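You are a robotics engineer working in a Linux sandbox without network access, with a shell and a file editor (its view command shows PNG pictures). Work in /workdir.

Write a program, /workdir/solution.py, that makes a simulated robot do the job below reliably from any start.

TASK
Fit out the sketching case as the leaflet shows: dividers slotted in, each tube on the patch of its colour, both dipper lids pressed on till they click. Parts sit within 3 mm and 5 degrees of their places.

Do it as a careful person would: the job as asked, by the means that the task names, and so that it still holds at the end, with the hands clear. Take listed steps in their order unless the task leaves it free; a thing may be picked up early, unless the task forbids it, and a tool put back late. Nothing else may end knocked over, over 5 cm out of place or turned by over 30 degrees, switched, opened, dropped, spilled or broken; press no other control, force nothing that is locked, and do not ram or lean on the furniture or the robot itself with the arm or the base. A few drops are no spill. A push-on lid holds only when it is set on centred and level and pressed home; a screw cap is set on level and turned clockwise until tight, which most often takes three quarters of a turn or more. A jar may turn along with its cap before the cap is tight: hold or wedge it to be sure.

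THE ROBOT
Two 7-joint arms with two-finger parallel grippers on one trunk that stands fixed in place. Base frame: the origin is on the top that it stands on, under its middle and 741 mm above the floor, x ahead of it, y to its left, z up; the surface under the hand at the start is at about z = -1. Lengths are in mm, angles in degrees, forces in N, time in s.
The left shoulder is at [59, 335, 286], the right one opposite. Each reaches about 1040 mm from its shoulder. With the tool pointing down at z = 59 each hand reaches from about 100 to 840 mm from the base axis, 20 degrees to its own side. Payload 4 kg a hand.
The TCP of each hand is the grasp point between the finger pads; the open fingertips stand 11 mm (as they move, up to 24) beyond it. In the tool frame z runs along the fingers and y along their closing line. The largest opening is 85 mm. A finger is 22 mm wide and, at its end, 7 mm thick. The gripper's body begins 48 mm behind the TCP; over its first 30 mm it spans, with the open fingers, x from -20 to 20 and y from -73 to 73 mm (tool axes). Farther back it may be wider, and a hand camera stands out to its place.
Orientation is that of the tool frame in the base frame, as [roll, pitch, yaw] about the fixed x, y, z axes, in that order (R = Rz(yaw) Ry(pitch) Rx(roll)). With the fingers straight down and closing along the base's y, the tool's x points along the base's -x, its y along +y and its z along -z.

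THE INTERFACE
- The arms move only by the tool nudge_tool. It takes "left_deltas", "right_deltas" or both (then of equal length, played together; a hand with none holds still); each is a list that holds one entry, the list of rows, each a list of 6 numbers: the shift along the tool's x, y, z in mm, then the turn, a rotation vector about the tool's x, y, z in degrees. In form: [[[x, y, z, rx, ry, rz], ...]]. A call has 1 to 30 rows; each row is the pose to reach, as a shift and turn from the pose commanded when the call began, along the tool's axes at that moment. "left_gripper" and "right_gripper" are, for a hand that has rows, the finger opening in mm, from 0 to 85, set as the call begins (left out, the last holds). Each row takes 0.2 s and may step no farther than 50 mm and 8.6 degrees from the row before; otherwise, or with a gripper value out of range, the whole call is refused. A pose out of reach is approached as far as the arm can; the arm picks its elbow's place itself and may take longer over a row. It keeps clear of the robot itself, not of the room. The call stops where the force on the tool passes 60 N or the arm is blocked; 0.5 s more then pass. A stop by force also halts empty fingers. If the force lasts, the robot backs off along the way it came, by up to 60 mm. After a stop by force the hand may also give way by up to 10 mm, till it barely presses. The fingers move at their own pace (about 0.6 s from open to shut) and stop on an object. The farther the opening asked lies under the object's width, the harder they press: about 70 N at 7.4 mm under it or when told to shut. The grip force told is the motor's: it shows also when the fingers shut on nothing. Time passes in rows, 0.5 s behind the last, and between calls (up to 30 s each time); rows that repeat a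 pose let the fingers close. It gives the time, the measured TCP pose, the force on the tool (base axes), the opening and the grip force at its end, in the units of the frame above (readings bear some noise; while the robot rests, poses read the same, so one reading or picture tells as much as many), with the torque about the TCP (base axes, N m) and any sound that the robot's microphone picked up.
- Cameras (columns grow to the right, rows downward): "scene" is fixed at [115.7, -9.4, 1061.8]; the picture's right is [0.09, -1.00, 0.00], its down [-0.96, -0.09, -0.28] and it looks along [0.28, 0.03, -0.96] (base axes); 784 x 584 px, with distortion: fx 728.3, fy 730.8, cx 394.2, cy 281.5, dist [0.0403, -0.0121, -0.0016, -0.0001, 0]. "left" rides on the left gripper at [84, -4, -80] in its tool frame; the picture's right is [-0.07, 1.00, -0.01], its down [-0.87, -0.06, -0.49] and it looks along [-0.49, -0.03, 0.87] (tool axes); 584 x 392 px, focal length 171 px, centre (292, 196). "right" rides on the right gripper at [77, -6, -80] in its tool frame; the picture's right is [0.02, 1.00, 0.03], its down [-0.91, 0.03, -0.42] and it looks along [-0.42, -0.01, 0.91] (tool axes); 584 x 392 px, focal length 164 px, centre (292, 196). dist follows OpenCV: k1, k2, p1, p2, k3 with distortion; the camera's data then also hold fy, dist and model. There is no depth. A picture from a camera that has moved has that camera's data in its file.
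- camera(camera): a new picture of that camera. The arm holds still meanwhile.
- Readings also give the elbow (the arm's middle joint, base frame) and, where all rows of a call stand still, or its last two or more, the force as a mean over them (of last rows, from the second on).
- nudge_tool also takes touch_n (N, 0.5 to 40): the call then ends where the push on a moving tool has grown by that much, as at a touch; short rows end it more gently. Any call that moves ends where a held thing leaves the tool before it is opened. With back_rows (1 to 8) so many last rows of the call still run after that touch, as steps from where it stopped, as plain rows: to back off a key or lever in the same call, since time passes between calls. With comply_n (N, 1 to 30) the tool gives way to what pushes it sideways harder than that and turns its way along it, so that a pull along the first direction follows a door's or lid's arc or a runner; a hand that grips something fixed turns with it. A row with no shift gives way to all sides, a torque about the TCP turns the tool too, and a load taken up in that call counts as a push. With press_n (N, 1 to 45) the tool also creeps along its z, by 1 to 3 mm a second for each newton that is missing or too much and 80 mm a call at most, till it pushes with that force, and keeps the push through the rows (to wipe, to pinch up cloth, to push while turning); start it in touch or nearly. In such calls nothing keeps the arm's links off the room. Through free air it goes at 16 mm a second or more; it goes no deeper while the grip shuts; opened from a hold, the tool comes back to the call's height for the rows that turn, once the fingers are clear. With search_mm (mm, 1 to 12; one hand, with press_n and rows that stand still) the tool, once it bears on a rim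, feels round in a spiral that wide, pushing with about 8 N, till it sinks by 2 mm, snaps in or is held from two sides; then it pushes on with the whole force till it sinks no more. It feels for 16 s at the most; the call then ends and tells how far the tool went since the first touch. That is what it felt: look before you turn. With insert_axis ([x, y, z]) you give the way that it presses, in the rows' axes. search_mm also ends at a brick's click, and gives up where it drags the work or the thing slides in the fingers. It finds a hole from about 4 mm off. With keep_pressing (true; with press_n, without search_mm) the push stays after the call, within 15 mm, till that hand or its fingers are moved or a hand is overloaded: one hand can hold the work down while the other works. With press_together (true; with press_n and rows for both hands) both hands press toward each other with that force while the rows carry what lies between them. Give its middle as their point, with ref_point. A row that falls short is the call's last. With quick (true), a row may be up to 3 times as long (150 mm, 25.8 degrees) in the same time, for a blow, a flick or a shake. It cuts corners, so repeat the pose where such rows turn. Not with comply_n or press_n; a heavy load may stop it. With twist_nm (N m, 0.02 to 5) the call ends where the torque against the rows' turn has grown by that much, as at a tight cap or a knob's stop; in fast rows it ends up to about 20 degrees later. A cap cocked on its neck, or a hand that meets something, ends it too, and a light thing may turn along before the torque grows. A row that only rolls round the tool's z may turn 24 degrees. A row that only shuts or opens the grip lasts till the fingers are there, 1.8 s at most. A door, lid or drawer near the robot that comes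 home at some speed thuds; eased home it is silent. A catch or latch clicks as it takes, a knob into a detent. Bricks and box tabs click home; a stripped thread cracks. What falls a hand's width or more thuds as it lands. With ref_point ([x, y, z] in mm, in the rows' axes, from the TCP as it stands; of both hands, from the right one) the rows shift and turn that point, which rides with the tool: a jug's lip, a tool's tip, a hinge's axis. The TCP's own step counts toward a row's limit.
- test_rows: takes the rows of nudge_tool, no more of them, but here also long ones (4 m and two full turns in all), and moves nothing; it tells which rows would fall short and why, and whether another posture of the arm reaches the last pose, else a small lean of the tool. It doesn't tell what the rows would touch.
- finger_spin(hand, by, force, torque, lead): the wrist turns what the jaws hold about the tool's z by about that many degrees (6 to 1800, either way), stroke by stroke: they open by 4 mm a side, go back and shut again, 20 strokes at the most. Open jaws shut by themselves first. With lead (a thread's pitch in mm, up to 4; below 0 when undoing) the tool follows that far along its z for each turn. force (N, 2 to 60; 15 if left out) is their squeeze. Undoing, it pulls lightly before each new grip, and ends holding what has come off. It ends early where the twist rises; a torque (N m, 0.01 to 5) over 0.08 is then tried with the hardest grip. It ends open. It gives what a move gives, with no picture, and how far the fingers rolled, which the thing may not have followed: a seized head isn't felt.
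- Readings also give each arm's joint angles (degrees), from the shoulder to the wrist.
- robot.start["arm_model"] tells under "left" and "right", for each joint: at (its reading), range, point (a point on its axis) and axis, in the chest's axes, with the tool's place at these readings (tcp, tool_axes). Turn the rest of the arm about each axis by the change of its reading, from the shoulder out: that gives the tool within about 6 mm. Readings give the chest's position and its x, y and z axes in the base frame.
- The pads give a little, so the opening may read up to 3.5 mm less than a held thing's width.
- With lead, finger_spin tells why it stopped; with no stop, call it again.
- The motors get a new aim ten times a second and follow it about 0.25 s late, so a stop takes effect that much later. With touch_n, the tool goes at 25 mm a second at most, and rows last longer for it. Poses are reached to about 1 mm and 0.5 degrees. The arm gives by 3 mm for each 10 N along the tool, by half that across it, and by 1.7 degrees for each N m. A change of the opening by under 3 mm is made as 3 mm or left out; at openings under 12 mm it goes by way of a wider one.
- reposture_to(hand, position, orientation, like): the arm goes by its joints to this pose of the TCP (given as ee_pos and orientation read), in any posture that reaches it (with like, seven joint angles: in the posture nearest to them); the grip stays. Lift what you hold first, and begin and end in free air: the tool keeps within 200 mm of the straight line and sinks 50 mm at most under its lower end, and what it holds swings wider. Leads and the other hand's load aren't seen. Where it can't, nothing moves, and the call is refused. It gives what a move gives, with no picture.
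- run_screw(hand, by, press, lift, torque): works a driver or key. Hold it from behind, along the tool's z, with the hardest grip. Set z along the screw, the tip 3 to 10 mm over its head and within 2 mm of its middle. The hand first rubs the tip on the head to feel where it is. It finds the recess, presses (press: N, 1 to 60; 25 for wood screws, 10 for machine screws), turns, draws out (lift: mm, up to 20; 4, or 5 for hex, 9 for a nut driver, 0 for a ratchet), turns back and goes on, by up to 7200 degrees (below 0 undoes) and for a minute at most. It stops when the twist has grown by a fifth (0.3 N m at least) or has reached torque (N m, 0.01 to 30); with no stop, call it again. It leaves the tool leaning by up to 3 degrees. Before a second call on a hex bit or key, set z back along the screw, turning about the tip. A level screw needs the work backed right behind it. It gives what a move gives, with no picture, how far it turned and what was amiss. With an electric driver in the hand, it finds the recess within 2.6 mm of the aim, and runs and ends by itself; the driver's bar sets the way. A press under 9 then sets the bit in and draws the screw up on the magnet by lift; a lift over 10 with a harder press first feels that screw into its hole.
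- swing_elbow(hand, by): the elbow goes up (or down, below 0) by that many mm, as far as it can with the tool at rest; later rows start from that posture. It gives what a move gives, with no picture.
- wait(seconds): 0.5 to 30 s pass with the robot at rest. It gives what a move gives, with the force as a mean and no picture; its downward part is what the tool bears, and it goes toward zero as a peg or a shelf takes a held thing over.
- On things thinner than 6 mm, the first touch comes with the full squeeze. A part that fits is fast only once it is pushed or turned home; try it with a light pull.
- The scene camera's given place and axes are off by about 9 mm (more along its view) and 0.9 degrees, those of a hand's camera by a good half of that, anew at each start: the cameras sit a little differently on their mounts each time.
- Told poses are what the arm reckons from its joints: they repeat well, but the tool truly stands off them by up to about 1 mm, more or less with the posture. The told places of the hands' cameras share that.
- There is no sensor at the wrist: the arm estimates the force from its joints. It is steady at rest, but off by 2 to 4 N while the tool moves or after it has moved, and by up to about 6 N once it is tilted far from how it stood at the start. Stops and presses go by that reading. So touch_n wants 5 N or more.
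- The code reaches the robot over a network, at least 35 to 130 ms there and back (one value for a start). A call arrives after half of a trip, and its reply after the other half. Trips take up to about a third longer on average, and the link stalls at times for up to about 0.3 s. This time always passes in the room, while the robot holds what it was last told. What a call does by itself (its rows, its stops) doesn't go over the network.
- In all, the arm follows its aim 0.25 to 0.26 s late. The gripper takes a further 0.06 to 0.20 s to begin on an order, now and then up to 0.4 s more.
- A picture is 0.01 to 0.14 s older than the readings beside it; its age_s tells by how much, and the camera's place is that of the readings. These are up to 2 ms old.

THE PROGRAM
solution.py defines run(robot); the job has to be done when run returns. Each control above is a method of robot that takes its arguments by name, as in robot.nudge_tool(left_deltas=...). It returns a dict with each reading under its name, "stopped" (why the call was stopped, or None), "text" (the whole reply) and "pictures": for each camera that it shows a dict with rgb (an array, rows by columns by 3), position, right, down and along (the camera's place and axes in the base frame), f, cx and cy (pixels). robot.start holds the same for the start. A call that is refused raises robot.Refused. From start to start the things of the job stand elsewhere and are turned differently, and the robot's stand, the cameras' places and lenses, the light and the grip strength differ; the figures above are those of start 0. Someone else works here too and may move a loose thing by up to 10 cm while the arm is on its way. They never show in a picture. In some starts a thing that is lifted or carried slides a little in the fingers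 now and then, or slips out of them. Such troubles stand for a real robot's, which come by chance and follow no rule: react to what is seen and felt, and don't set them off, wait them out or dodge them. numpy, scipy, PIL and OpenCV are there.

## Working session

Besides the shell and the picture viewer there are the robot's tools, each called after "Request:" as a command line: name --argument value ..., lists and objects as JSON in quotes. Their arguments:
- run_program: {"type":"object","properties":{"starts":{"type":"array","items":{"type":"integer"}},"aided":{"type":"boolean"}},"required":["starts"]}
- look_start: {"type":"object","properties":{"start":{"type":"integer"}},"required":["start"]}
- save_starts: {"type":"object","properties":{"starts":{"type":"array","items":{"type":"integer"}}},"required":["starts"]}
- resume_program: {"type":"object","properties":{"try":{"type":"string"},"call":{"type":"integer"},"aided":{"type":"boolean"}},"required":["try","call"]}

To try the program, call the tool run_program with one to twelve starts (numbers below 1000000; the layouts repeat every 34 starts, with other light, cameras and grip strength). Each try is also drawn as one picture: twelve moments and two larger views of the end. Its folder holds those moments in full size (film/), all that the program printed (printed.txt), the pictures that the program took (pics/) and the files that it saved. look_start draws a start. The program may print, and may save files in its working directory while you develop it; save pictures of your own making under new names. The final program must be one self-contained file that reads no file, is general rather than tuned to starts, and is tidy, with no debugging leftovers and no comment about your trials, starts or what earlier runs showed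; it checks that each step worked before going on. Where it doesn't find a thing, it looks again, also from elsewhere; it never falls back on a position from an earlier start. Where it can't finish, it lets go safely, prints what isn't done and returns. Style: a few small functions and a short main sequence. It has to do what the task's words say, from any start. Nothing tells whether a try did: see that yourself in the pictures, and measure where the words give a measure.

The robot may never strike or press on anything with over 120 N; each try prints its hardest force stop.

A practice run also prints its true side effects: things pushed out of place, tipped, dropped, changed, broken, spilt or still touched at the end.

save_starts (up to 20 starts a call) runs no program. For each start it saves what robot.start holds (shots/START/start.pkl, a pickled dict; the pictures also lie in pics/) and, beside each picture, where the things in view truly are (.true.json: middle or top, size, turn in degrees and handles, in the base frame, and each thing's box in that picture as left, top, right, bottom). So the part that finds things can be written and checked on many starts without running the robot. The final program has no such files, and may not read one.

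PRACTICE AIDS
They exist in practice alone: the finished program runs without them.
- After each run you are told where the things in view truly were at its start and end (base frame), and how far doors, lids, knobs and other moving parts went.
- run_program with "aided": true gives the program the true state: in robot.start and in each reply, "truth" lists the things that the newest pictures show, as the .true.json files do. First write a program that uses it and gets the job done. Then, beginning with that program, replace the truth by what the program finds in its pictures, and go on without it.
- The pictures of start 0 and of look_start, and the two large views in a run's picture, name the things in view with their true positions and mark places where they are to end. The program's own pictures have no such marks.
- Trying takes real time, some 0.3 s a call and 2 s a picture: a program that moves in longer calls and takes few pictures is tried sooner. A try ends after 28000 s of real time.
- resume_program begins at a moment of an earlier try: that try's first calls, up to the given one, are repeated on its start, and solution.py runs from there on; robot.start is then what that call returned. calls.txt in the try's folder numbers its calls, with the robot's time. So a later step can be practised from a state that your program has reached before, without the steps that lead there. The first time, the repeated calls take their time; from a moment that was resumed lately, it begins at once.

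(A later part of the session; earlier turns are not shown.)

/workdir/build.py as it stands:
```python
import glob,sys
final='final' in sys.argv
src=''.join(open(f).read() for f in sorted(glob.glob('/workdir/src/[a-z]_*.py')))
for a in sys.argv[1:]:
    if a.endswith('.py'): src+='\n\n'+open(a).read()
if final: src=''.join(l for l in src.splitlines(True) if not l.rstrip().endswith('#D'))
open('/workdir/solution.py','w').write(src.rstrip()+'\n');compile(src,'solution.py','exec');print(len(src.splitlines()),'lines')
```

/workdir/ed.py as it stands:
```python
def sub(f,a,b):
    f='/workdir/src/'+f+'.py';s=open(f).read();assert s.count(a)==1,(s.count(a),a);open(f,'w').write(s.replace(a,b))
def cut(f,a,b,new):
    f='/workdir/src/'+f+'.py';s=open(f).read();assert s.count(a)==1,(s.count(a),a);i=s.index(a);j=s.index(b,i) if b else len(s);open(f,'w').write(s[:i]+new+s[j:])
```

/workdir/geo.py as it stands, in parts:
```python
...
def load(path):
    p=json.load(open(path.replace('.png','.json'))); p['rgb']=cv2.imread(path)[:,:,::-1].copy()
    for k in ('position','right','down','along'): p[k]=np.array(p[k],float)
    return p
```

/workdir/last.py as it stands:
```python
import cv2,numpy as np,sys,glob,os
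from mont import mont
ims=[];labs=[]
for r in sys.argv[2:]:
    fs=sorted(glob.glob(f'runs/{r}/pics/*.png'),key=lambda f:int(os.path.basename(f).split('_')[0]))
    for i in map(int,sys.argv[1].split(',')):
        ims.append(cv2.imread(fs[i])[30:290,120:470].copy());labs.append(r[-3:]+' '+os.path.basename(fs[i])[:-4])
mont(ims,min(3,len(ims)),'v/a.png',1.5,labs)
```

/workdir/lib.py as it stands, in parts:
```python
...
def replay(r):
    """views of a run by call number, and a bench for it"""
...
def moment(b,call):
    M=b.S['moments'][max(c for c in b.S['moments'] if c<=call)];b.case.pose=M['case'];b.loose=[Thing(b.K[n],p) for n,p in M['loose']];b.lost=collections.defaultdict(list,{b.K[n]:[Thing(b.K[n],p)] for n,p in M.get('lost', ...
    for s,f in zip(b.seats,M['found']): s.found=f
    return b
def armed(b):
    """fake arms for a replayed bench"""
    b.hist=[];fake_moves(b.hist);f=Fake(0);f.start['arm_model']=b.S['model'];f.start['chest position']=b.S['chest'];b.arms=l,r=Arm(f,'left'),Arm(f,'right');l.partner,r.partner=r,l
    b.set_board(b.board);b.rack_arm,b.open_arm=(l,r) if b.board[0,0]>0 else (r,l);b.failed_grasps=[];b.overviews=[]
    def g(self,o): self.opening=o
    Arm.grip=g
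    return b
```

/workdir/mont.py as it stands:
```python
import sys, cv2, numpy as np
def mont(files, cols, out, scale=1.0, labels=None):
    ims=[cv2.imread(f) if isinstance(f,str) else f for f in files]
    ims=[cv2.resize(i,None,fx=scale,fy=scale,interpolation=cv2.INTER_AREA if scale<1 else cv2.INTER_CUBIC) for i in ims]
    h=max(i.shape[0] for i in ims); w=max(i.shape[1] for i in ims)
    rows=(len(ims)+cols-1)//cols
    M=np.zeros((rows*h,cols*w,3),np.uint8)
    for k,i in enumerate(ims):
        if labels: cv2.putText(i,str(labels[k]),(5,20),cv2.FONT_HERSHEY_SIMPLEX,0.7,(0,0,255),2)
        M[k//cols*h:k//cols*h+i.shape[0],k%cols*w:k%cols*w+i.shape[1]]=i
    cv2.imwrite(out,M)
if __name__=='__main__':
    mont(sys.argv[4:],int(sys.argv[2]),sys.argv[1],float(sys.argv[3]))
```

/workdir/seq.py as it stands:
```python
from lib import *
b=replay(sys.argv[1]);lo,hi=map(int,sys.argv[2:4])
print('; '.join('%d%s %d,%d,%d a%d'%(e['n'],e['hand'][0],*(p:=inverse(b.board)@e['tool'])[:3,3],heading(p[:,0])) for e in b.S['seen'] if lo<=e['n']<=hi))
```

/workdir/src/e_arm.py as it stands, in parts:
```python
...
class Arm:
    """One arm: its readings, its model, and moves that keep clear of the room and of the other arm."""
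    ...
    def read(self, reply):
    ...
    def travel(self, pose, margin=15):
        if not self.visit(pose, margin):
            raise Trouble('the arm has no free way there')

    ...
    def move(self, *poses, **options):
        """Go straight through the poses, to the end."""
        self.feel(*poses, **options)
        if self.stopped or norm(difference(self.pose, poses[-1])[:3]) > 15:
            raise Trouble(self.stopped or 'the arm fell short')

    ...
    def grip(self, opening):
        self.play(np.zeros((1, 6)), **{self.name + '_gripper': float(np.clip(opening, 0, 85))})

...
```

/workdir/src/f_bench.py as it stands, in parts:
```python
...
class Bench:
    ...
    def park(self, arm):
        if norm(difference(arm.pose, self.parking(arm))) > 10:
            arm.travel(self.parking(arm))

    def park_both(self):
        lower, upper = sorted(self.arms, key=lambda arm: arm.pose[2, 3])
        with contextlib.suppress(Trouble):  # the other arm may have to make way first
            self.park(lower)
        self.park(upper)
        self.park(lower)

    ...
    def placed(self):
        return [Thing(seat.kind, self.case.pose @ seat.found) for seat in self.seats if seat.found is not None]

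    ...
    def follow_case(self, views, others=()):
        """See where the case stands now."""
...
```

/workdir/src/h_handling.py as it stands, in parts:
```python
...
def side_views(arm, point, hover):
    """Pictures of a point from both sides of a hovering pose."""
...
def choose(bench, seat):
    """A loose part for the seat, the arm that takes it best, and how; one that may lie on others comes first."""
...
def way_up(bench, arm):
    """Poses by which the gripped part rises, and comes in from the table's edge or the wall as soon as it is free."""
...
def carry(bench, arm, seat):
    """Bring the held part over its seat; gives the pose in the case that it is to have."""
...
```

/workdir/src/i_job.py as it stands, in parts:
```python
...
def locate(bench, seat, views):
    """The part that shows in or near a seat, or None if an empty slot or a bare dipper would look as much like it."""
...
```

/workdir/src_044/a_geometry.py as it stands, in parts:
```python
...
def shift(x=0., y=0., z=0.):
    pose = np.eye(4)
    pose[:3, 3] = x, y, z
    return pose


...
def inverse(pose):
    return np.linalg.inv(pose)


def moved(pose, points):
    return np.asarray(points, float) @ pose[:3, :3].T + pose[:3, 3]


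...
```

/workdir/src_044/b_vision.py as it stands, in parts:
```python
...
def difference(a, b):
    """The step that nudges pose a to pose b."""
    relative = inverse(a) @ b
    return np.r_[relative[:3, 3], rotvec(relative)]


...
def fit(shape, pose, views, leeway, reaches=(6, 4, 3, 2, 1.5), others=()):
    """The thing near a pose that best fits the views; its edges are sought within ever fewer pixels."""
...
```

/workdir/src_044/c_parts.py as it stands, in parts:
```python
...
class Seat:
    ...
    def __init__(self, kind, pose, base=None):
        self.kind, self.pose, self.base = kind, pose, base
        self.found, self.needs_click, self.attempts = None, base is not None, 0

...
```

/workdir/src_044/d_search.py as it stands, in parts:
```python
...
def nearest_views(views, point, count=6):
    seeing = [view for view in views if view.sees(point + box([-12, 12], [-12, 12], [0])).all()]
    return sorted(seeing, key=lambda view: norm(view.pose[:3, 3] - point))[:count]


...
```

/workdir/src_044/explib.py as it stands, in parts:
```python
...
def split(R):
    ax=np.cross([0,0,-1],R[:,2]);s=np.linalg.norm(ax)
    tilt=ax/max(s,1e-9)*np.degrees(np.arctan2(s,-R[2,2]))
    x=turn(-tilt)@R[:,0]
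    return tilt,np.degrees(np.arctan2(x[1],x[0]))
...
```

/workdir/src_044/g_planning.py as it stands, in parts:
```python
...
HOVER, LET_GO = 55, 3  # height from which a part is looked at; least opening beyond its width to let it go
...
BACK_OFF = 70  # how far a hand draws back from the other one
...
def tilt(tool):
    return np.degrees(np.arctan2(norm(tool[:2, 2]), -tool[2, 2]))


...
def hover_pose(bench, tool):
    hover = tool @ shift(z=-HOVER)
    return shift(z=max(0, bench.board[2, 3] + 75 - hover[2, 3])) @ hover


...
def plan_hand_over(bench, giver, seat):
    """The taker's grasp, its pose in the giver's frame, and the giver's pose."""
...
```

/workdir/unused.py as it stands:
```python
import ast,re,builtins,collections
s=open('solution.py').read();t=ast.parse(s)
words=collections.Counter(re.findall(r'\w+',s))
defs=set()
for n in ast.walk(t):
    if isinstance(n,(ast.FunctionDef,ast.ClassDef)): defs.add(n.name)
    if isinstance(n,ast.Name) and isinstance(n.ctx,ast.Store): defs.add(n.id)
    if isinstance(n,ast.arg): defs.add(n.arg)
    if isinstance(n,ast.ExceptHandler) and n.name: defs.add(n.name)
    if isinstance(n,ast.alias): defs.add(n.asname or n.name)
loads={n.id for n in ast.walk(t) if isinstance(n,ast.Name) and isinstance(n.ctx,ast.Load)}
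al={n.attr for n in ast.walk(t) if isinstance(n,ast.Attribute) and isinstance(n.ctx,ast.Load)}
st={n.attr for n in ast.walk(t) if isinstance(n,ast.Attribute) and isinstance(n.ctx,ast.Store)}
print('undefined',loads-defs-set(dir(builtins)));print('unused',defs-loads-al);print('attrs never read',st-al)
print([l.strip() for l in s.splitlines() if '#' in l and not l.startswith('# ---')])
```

```bash
cd /workdir && python3 - <<'EOF'
from ed import *
sub('c_parts', "self.found, self.needs_click, self.attempts = None, base is not None, 0", "self.found, self.needs_click, self.attempts, self.tried_by = None, base is not None, 0, []")
EOF
cat > t99.py <<'EOF'
from lib import *
used=[];old=Arm.way_is_free
def wif(self,route,room):
    r=old(self,route,room)
    if r and room<20: used.append(1)
    return r
Arm.way_is_free=wif
for r in sys.argv[1:]:
    r=r.split('/')[1];t0=time.process_time();b=replay(r);b=armed(moment(b,min(b.S['moments'])));out=[];used.clear()
    for seat in b.seats:
        if seat.found is not None: continue
        try:
            b.park_both();part,arm,plan=choose(b,seat);arm.grip(plan.opening);h=hover_pose(b,plan.tool);n=len(side_views(arm,part.position,h))
            if n<2: out.append('%s views %d'%(seat.kind.name,n))
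            arm.travel(h,2);arm.move(plan.tool);b.loose.remove(part);arm.held=plan.grasp.hold;arm.opening=arm.held.width;arm.move(way_up(b,arm)[-1])
            lean = min(tilt(seat.pose @ symmetry @ inverse(arm.held.pose)) for symmetry in seat.kind.symmetries)
            if lean > (60 if seat.kind.round else 32) and seat.kind.family not in ('tube', 'brush'):
                g,rel,pose=plan_hand_over(b,arm,seat);arm.travel(pose);t=arm.partner;t.grip(g.hold.width+16);t.travel(pose@rel@shift(z=-HOVER),2);t.move(pose@rel);t.held=g.hold;arm.held=None;arm.move(pose@shift(z=-BACK_OFF));b.park(arm);arm=t
            carry(b,arm,seat)
        except Trouble as t: out.append('%s TROUBLE %s'%(seat.kind.name,t))
        for a in b.arms: a.held=None
        seat.found=seat.pose
    print(r,int(r.split('start')[1])%34,'tight',len(used),'cpu %d'%(time.process_time()-t0),'; '.join(out),flush=True)
EOF
ls runs/0[34]*/state.pkl | python3 -c "
import sys,pickle
L={}
for f in sys.stdin.read().split():
    S=pickle.load(open(f,'rb'));M=S['moments'][min(S['moments'])]
    if len(M['loose'])>=19: L[int(f.split('start')[1].split('/')[0])%34]=f
L[99]='runs/044_start423/state.pkl'
v=list(L.values());open('l1','w').write(' '.join(v[::2]));open('l2','w').write(' '.join(v[1::2]));print(sorted(L))
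"; (timeout 500 python3 t99.py $(cat l1) > o1.txt 2>&1 & timeout 500 python3 t99.py $(cat l2) > o2.txt 2>&1; wait); cat o1.txt o2.txt
```

```text
[0, 1, 2, 3, 4, 5, 6, 7, 8, 9, 10, 11, 12, 13, 14, 15, 16, 17, 18, 19, 20, 21, 22, 23, 24, 25, 26, 27, 28, 29, 30, 32, 33, 99]
036_start321 15 tight 1 cpu 63 short divider views 1; short divider views 1; short divider views 1; green tube views 1; blue tube views 1
036_start307 1 tight 0 cpu 12 short divider views 1; short divider views 1; short divider views 1
038_start416 8 tight 0 cpu 16 short divider views 1; short divider views 1; short divider views 1; brush views 1
036_start318 12 tight 0 cpu 20 short divider views 1; short divider views 1; short divider views 1
036_start330 24 tight 0 cpu 19 short divider views 1; short divider views 1; short divider views 1
036_start334 28 tight 0 cpu 17 short divider views 1; short divider views 1; short divider views 1; red tube views 1
033_start112 10 tight 0 cpu 29 short divider views 1; short divider views 1; short divider views 1; brush views 1
033_start121 19 tight 0 cpu 35 short divider views 1; short divider views 1; short divider views 1
033_start209 5 tight 0 cpu 23 short divider views 1; short divider views 1; short divider views 1
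034_start136 0 tight 0 cpu 23 short divider views 1; short divider views 1; short divider views 1
034_start152 16 tight 0 cpu 30 short divider views 1; short divider views 1; short divider views 1; yellow tube views 1
034_start154 18 tight 0 cpu 17 short divider views 1; short divider views 1; short divider views 1; lid views 1
034_start161 25 tight 0 cpu 13 short divider views 1; short divider views 1; short divider views 1
034_start165 29 tight 0 cpu 15 short divider views 1; short divider views 1; short divider views 1
034_start169 33 tight 0 cpu 18 short divider views 1; short divider views 1; short divider views 1; red tube views 1
036_start315 9 tight 0 cpu 14 short divider views 1; short divider views 1; short divider views 1; blue tube views 1
036_start329 23 tight 0 cpu 21 short divider views 1; short divider views 1; short divider views 1; blue tube views 1
033_start123 21 tight 0 cpu 26 short divider views 1; short divider views 1; short divider views 1; green tube TROUBLE it needs a better grip; sponge views 1
034_start108 6 tight 0 cpu 25 short divider views 1; short divider views 1; short divider views 1; sponge views 1
036_start317 11 tight 0 cpu 20 short divider views 1; short divider views 1; short divider views 1; blue tube views 1; soap views 1; brush views 1
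044_start421 13 tight 0 cpu 27 short divider views 1; short divider views 1; short divider views 1; green tube TROUBLE it is nowhere to be seen
033_start94 26 tight 0 cpu 15 short divider views 1; short divider views 1; short divider views 1; dipper views 1
033_start105 3 tight 0 cpu 17 short divider views 1; short divider views 1; short divider views 1
033_start116 14 tight 0 cpu 26 short divider views 1; short divider views 1; short divider views 1; white tube views 1; blue tube views 1; dipper views 1
033_start134 32 tight 0 cpu 22 short divider views 1; short divider views 1; short divider views 1; green tube views 1; red tube TROUBLE it needs a better grip; lid views 1
033_start72 4 tight 0 cpu 16 short divider views 1; short divider views 1; short divider views 1
034_start143 7 tight 0 cpu 15 short divider views 1; short divider views 1; short divider views 1; red tube views 1
034_start153 17 tight 0 cpu 24 short divider views 1; short divider views 1; short divider views 1; blue tube views 1
034_start158 22 tight 0 cpu 19 short divider views 1; short divider views 1; short divider views 1
034_start163 27 tight 0 cpu 17 short divider views 1; short divider views 1; short divider views 1; yellow tube views 1
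034_start166 30 tight 0 cpu 15 short divider views 1; short divider views 1; short divider views 1
036_start308 2 tight 0 cpu 22 short divider views 1; short divider views 1; short divider views 1; dipper views 1; dipper views 1
036_start326 20 tight 0 cpu 17 short divider views 1; short divider views 1; short divider views 1
044_start423 15 tight 1 cpu 27 
```

```bash
cd /workdir && (python3 rebuild.py 044_start421 0 > o1.txt 2>&1 & python3 rebuild.py 044_start427 0 > o2.txt 2>&1; wait); awk '{printf "%s %s %s; ", $1, $2, $NF}' o1.txt; echo; awk '{printf "%s %s %s; ", $1, $2, $NF}' o2.txt; echo; python3 seq.py 044_start421 1040 1150; python3 seq.py 044_start427 290 450
```

```text
long divider 0.75; long divider 0.73; short divider 0.73; short divider 0.65; short divider 0.58; short divider 0.57; green tube 0.62; blue tube 0.70; red tube 0.58; yellow tube 0.59; lid [ 0.65; lid [-202.9 0.64; soap [ 0.76; tape [-217. 0.70; sponge [-183.9 0.74; brush [-172.8 0.70; brush [-122.4 0.67; white tube 0.75; dipper [ 0.67; dipper [ 0.56; 1.010389930349885  1.010389930349885; 
long divider 0.76; long divider 0.73; short divider 0.77; short divider 0.74; short divider 0.73; short divider 0.73; green tube 0.69; blue tube 0.73; red tube 0.68; yellow tube 0.68; lid [-186.2 0.79; lid [-175.8 0.67; soap [ 0.75; tape [ 0.76; sponge [ 0.79; brush [-175.7 0.66; brush [-124.3 0.60; white tube 0.81; dipper [ 0.66; dipper [-162.3 0.61; 1.029885329876241  1.029885329876241; 
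1048r -24,-52,83 a90; 1050r -89,-92,93 a90; 1052r 40,-90,93 a90; 1054l 3,315,339 a0; 1055r -6,-499,339 a0; 1058l -131,-182,98 a-75; 1060l -256,-214,98 a-75; 1062l -184,-237,89 a-75; 1068l -182,-237,91 a-75; 1071l -26,0,92 a-74; 1073l -25,0,74 a-75; 1077l -26,0,86 a-75; 1079l 28,54,95 a-75; 1081l -98,21,96 a-75; 1091l -24,-2,85 a-90; 1093l 40,39,95 a-90; 1095l -90,40,95 a-90; 1097l 3,316,340 a0; 1098r -5,-499,340 a0; 1101l -55,338,90 a-90; 1104l -166,340,105 a-90; 1106l -101,300,80 a-90; 1112l -118,298,107 a-90; 1115l -75,0,106 a89; 1117l -77,0,60 a90; 1121l -76,0,85 a90; 1123l -137,-40,95 a90; 1125l -8,-39,96 a90; 1128l 2,316,340 a0; 1129r -5,-499,340 a0; 1132l -108,333,90 a-89; 1134l -219,246,105 a-89; 1136l -154,296,81 a-89; 1142l -168,291,109 a-90; 1145l -88,1,108 a89; 1147l -88,0,62 a89
291l 0,-500,340 a-179; 292r 0,314,340 a-179; 296l 18,-399,92 a39; 298l -63,-299,91 a39; 300l -26,-353,82 a39; 302l 0,-500,339 a-179; 303r 0,314,340 a-179; 307l 94,-250,94 a103; 309l 91,-369,94 a103; 311l -18,-368,94 a103; 313l -16,-248,94 a103; 318l 20,-344,92 a30; 320l -46,-232,92 a30; 322l -16,-291,81 a30; 328l -18,-279,99 a30; 333l 94,-109,116 a179; 335l 95,-109,87 a179; 339l 94,-107,85 a179; 341l 97,-174,95 a179; 343l 97,-43,95 a179; 353l 72,-107,85 a179; 355l 96,-173,96 a179; 357l 97,-43,96 a179; 368l 70,-109,85 a-179; 370l 97,-173,95 a-179; 372l 96,-43,95 a-179; 374l 0,-500,340 a-179; 375r 0,314,340 a-179; 378l 159,-279,92 a-173; 380l 144,-150,92 a-173; 382l 157,-212,81 a-173; 388l 130,-214,99 a-172; 392l 95,-55,114 a179; 394l 96,-54,86 a-179; 398l 95,-54,84 a179; 400l 96,-119,95 a179; 402l 97,10,94 a179; 412l 72,-53,84 a179; 414l 97,-119,95 a179; 416l 98,10,94 a179; 419l 0,-500,340 a179; 420r 0,314,340 a-179; 424l -203,-385,92 a-5; 428l -191,-256,92 a-5; 434l -202,-320,81 a-5;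 440l -203,-280,99 a-5; 444l 95,0,115 a-179; 446l 96,0,87 a179
```

```bash
cd /workdir && cat > t100.py <<'EOF'
from lib import *
b=replay('044_start427')
ims=[(b.V[n].rgb[60:260,170:410,::-1]).astype(np.uint8).copy() for n in (300,322,335,339,353,368,398,412)]
mont(ims,4,'v/a.png',1.5,[str(n) for n in (300,322,335,339,353,368,398,412)])
b=moment(replay('044_start421'),0);b.loose=[]
for i,s in enumerate(b.seats): s.found=s.pose if i!=7 else None
print('; '.join('%d%s %d,%d,%d'%(e['n'],e['hand'][0],*(inverse(b.board)@e['tool'])[:3,3]) for e in b.S['seen'] if 1150<=e['n']<=1195))
EOF
python3 t100.py
```

```text
1151l -88,0,85; 1153l -160,-39,96; 1155l -29,-39,95; 1158l 3,315,340; 1159r -5,-499,340; 1163r -20,-110,96; 1165r -20,0,96; 1167r -20,109,95; 1169r 99,-111,96; 1171r 99,-1,96; 1173r 100,108,96; 1176r 56,-104,85; 1178r -9,-142,96; 1180r 119,-146,95; 1182l 3,315,340; 1183r -6,-499,340; 1186r -3,-210,110; 1188r 2,-90,110; 1190r 112,-96,110; 1192r 106,-216,110
```

View /workdir/v/a.png

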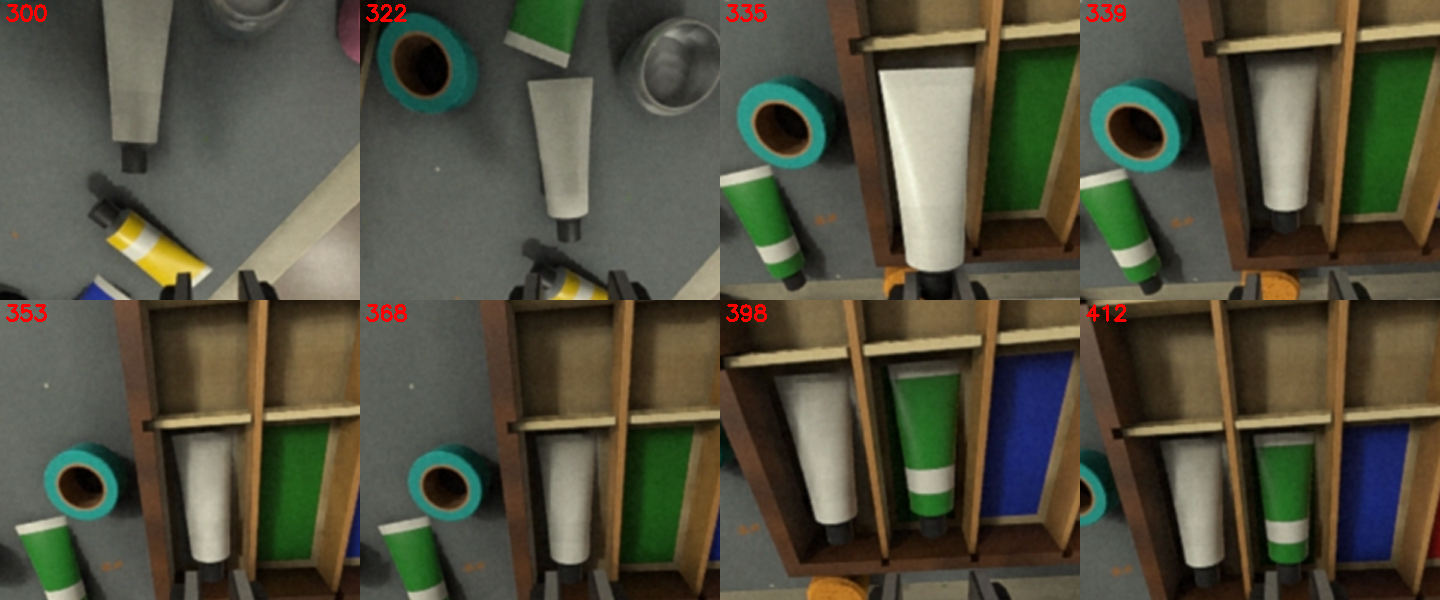

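```bash
cd /workdir && cat > t101.py <<'EOF'
from lib import *
b=moment(replay('044_start421'),0);b.loose=[]
for i,s in enumerate(b.seats): s.found=s.pose if i!=7 else None
def show(s,V):
    p=locate(b,s,V);return '%s %s'%(s.kind.name[:5],p and (difference(b.case.pose@s.pose,p.pose)[[0,1,5]].round(1),round(float(p.support),2)))
for align in (0,1):
  for ns in ((1163,1165,1167,1169,1171,1173),(1176,1178,1180)):
    V=[b.V[n] for n in ns];b.follow_case(V)
    if align:
        for v in V:
            c=fit(b.case.shape,b.case.pose,[v],[1,1,.7,.05,.05,.2],(2,1.5),b.placed());print(difference(b.case.pose,c.pose)[:3].round(1),end='');v.told=b.case.pose@inverse(c.pose)@v.told
    print(align,round(b.case.support,2),[show(s,nearest_views(V,moved(b.case.pose,s.pose[:3,3]),4)) for s in (b.seats[6:7]+b.seats[8:11]+b.seats[13:] if len(ns)>3 else b.seats[6:7])])
EOF
python3 t101.py | sed 's/array//g'
```

```text
Traceback (most recent call last):
  File "/workdir/t101.py", line 12, in <module>
    print(align,round(b.case.support,2),[show(s,nearest_views(V,moved(b.case.pose,s.pose[:3,3]),4)) for s in (b.seats[6:7]+b.seats[8:11]+b.seats[13:] if len(ns)>3 else b.seats[6:7])])
                                         ~~~~^^^^^^^^^^^^^^^^^^^^^^^^^^^^^^^^^^^^^^^^^^^^^^^^^^^^^^
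  File "/workdir/t101.py", line 5, in show
    p=locate(b,s,V);return '%s %s'%(s.kind.name[:5],p and (difference(b.case.pose@s.pose,p.pose)[[0,1,5]].round(1),round(float(p.support),2)))
  File "/workdir/src/i_job.py", line 16, in locate
    true_seat(bench, seat)  #D
    ~~~~~~~~~^^^^^^^^^^^^^
  File "/workdir/src/b_zdebug.py", line 41, in true_seat
    pose = bench.case.pose @ seat.pose; t = true_one(seat.kind, pose)  #D
                                            ~~~~~~~~^^^^^^^^^^^^^^^^^
  File "/workdir/src/b_zdebug.py", line 35, in true_one
    near = [t for t in STATE['truth'] if all(w in t['name'] for w in kind.name.split()) and 'centre' in t]  #D
                       ~~~~~^^^^^^^^^
KeyError: 'truth'
```

```bash
cd /workdir && sed -i 's/^b=moment/STATE["truth"]=[];b=moment/' t101.py && python3 t101.py | sed 's/array//g'
```

```text
0 0.44 ['white (([-0.9,  1.4,  0.5]), 0.47)', 'blue  (([ 0.5, -1.1,  0.9]), 0.51)', 'red t (([0.1, 1.1, 2. ]), 0.51)', 'yello (([ 1.3, -0. , -0.9]), 0.51)', 'lid (([0.3, 0.9, 0. ]), 0.42)', 'lid (([ 1.1,  0.1, -0. ]), 0.49)', 'soap (([0.4, 1. , 0. ]), 0.66)', 'tape (([ 0.8,  0.5, -0. ]), 0.81)', 'spong (([0. , 0.5, 0. ]), 0.75)', 'brush (([ 0.5,  0. , -0.4]), 0.44)', 'brush (([0.7, 0.3, 0.3]), 0.4)']
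0 0.45 ['white (([-0.6,  0.8,  1. ]), 0.3)']
[ 0.2  0.2 -0.5][ 0.5 -0.1  0.1][-0.4  0.1  0.2][ 0.2  0.2 -0.9][ 0.4  0.1 -0. ][-0.5  0.1  0. ]1 0.46 ['white (([-0.8,  1.2,  0.3]), 0.48)', 'blue  (([ 0.3, -1.1,  0.8]), 0.52)', 'red t (([-0.1,  1. ,  1.8]), 0.55)', 'yello (([ 1.2, -0. , -0.9]), 0.53)', 'lid (([ 0. ,  0.4, -0. ]), 0.48)', 'lid (([ 0.7, -0. ,  0. ]), 0.54)', 'soap (([-0.3,  0.6,  0. ]), 0.68)', 'tape (([0.4, 0.5, 0. ]), 0.81)', 'spong (([-0.4,  0.5, -0. ]), 0.75)', 'brush (([ 1.7, -0.5, -0.4]), 0.49)', 'brush (([3.5, 0.3, 0.1]), 0.47)']
[ 0.2 -0.1  0.1][-0.4  0.1  0.3][ 0.1  0.  -0.1]1 0.45 ['white (([-0.7,  0.9,  1.1]), 0.29)']
```

```bash
cd /workdir && python3 build.py final && python3 unused.py | head -3; awk 'length>130' solution.py; python3 -c "import ast;ast.parse(open('solution.py').read())"; cp -r src src_045; cat > res044.txt <<'EOF'
420 386 67 25 -84;334 61 25 -84;417 -7 25 6;412 44 25 6;407 94 25 6;402 145 25 6;428 175 26 -85;433 124 26 -85;439 71 26 -83;444 21 26 -85;449 -29 26 -84;349 166 30 -53;315 59 33 -84;355 115 30 -174;295 57 33 -84;360 63 27 0
422 395 -19 26 -96;343 -14 26 -96;410 -98 26 -7;415 -47 26 -6;420 3 26 -6;427 54 26 -6;458 76 27 -96;453 25 27 -96;447 -24 27 -95;442 -76 27 -97;435 -126 27 -98;380 85 30 123;325 -13 34 -96;375 36 30 -179;304 -9 34 -96;369 -16 28 0
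424 439 -44 19 84;385 -38 19 84;454 -125 19 -6;460 -73 19 -6;465 -20 19 -6;472 31 19 -6;503 55 20 -98;498 1 20 -96;493 -51 20 -95;487 -101 20 -98;481 -155 20 -98;423 64 24 -121;366 -36 27 -96;419 11 24 158;345 -34 27 -96;411 -39 21 0
425 436 21 20 91;384 21 20 -89;460 -55 20 1;460 -3 20 1;460 48 20 1;458 98 20 1;488 123 21 -88;489 74 21 -89;488 22 21 -92;490 -29 21 -87;490 -80 21 -88;408 124 24 -127;365 20 27 -89;408 73 24 54;345 19 27 -89;410 21 22 0
426 438 19 24 88;384 22 24 88;459 -61 24 -2;462 -8 24 -2;464 46 24 -2;466 98 24 -3;497 123 25 -91;497 70 25 -91;493 19 25 -94;492 -36 25 -91;488 -88 25 -94;414 75 28 46;365 24 32 -92;416 128 28 135;343 25 32 -92;410 20 26 0
427 528 -53 26 -89;583 -52 26 91;502 28 26 -179;503 -26 26 -179;503 -80 26 -180;503 -135 26 -180;472 -162 27 90;472 -109 27 92;471 -52 27 92;470 0 27 89;469 56 20 -91;556 -161 31 70;603 -51 34 91;557 -106 31 -135;625 -51 34 91;555 -52 28 0
428 453 -11 24 -95;398 -7 24 -95;472 -94 24 -5;477 -40 24 -4;481 14 24 -5;485 68 24 -4;520 92 25 -93;513 39 25 -93;509 -15 25 -94;505 -68 25 -93;500 -125 25 -94;435 100 29 -169;378 -5 33 -95;431 45 29 -70;356 -3 32 -95;425 -9 26 0
429 458 20 22 88;406 22 22 88;480 -56 22 -1;481 -5 22 -2;482 45 22 -2;484 96 22 -1;513 120 23 -90;512 69 23 -93;511 21 23 -92;509 -32 23 -90;508 -83 23 -90;434 123 26 -173;388 23 30 -92;433 73 26 41;367 23 30 -92;432 23 24 0
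EOF
python3 judge.py < res044.txt; python3 last.py -5 044_start420 044_start422 044_start424 044_start425 044_start426 044_start427 044_start428 044_start429 && echo ok
```

```text
1937 lines
undefined set()
unused {'_', 'run'}
attrs never read set()
420 scale 0.969 div 0.5 tubes (-0.1,1.8,-1) (-0.2,1.5,-1) (0.5,-0.9,1) (0.4,-0.3,-1) (0.4,0.4,0) dip 1.0 0.4 brush 1.1 0.6 sponge 1.0 MAX 1.8
422 scale 0.967 div 1.1 tubes (-0.3,0.2,0) (0.3,-0.3,0) (-0.3,1.2,1) (0.5,-0.3,-1) (-1.0,0.1,-2) dip 0.6 2.1 brush 1.3 0.4 sponge 0.6 MAX 2.1
424 scale 0.998 div 1.1 tubes (-1.6,0.7,-2) (-0.5,-1.0,0) (0.4,-0.8,1) (0.1,1.3,-2) (0.2,-0.5,-2) dip 1.0 1.3 brush 0.7 0.7 sponge 2.1 MAX 2.1
425 scale 0.968 div 1.0 tubes (0.5,-0.9,1) (0.9,0.9,0) (-0.7,-0.2,-3) (0.7,-0.3,2) (0.1,-0.5,1) dip 1.2 1.5 brush 1.0 1.6 sponge 0.3 MAX 1.6
426 scale 1.009 div 1.0 tubes (-0.6,-0.2,1) (1.6,-0.1,1) (-0.2,1.8,-2) (1.2,-0.2,1) (-0.6,0.7,-2) dip 1.5 1.4 brush 1.3 1.3 sponge 1.2 MAX 1.8
427 scale 1.030 div 0.7 tubes (0.6,0.3,-0) (0.1,1.5,2) (0.7,-1.4,2) (1.3,0.8,-1) (1.8,-1.1,-1) dip 0.6 1.2 brush 1.4 1.2 sponge 1.0 MAX 2.1
428 scale 1.033 div 0.5 tubes (2.0,-0.7,1) (-0.8,0.3,1) (-0.6,0.4,0) (-0.4,1.6,1) (-1.0,-1.3,0) dip 1.1 1.2 brush 0.7 0.4 sponge 0.6 MAX 2.1
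429 scale 0.964 div 0.5 tubes (-0.3,-0.5,1) (0.1,-0.8,-2) (0.3,1.8,-1) (-0.4,-0.5,1) (-0.0,-0.8,1) dip 0.8 1.2 brush 0.7 0.2 sponge 1.8 MAX 1.9
ok
```

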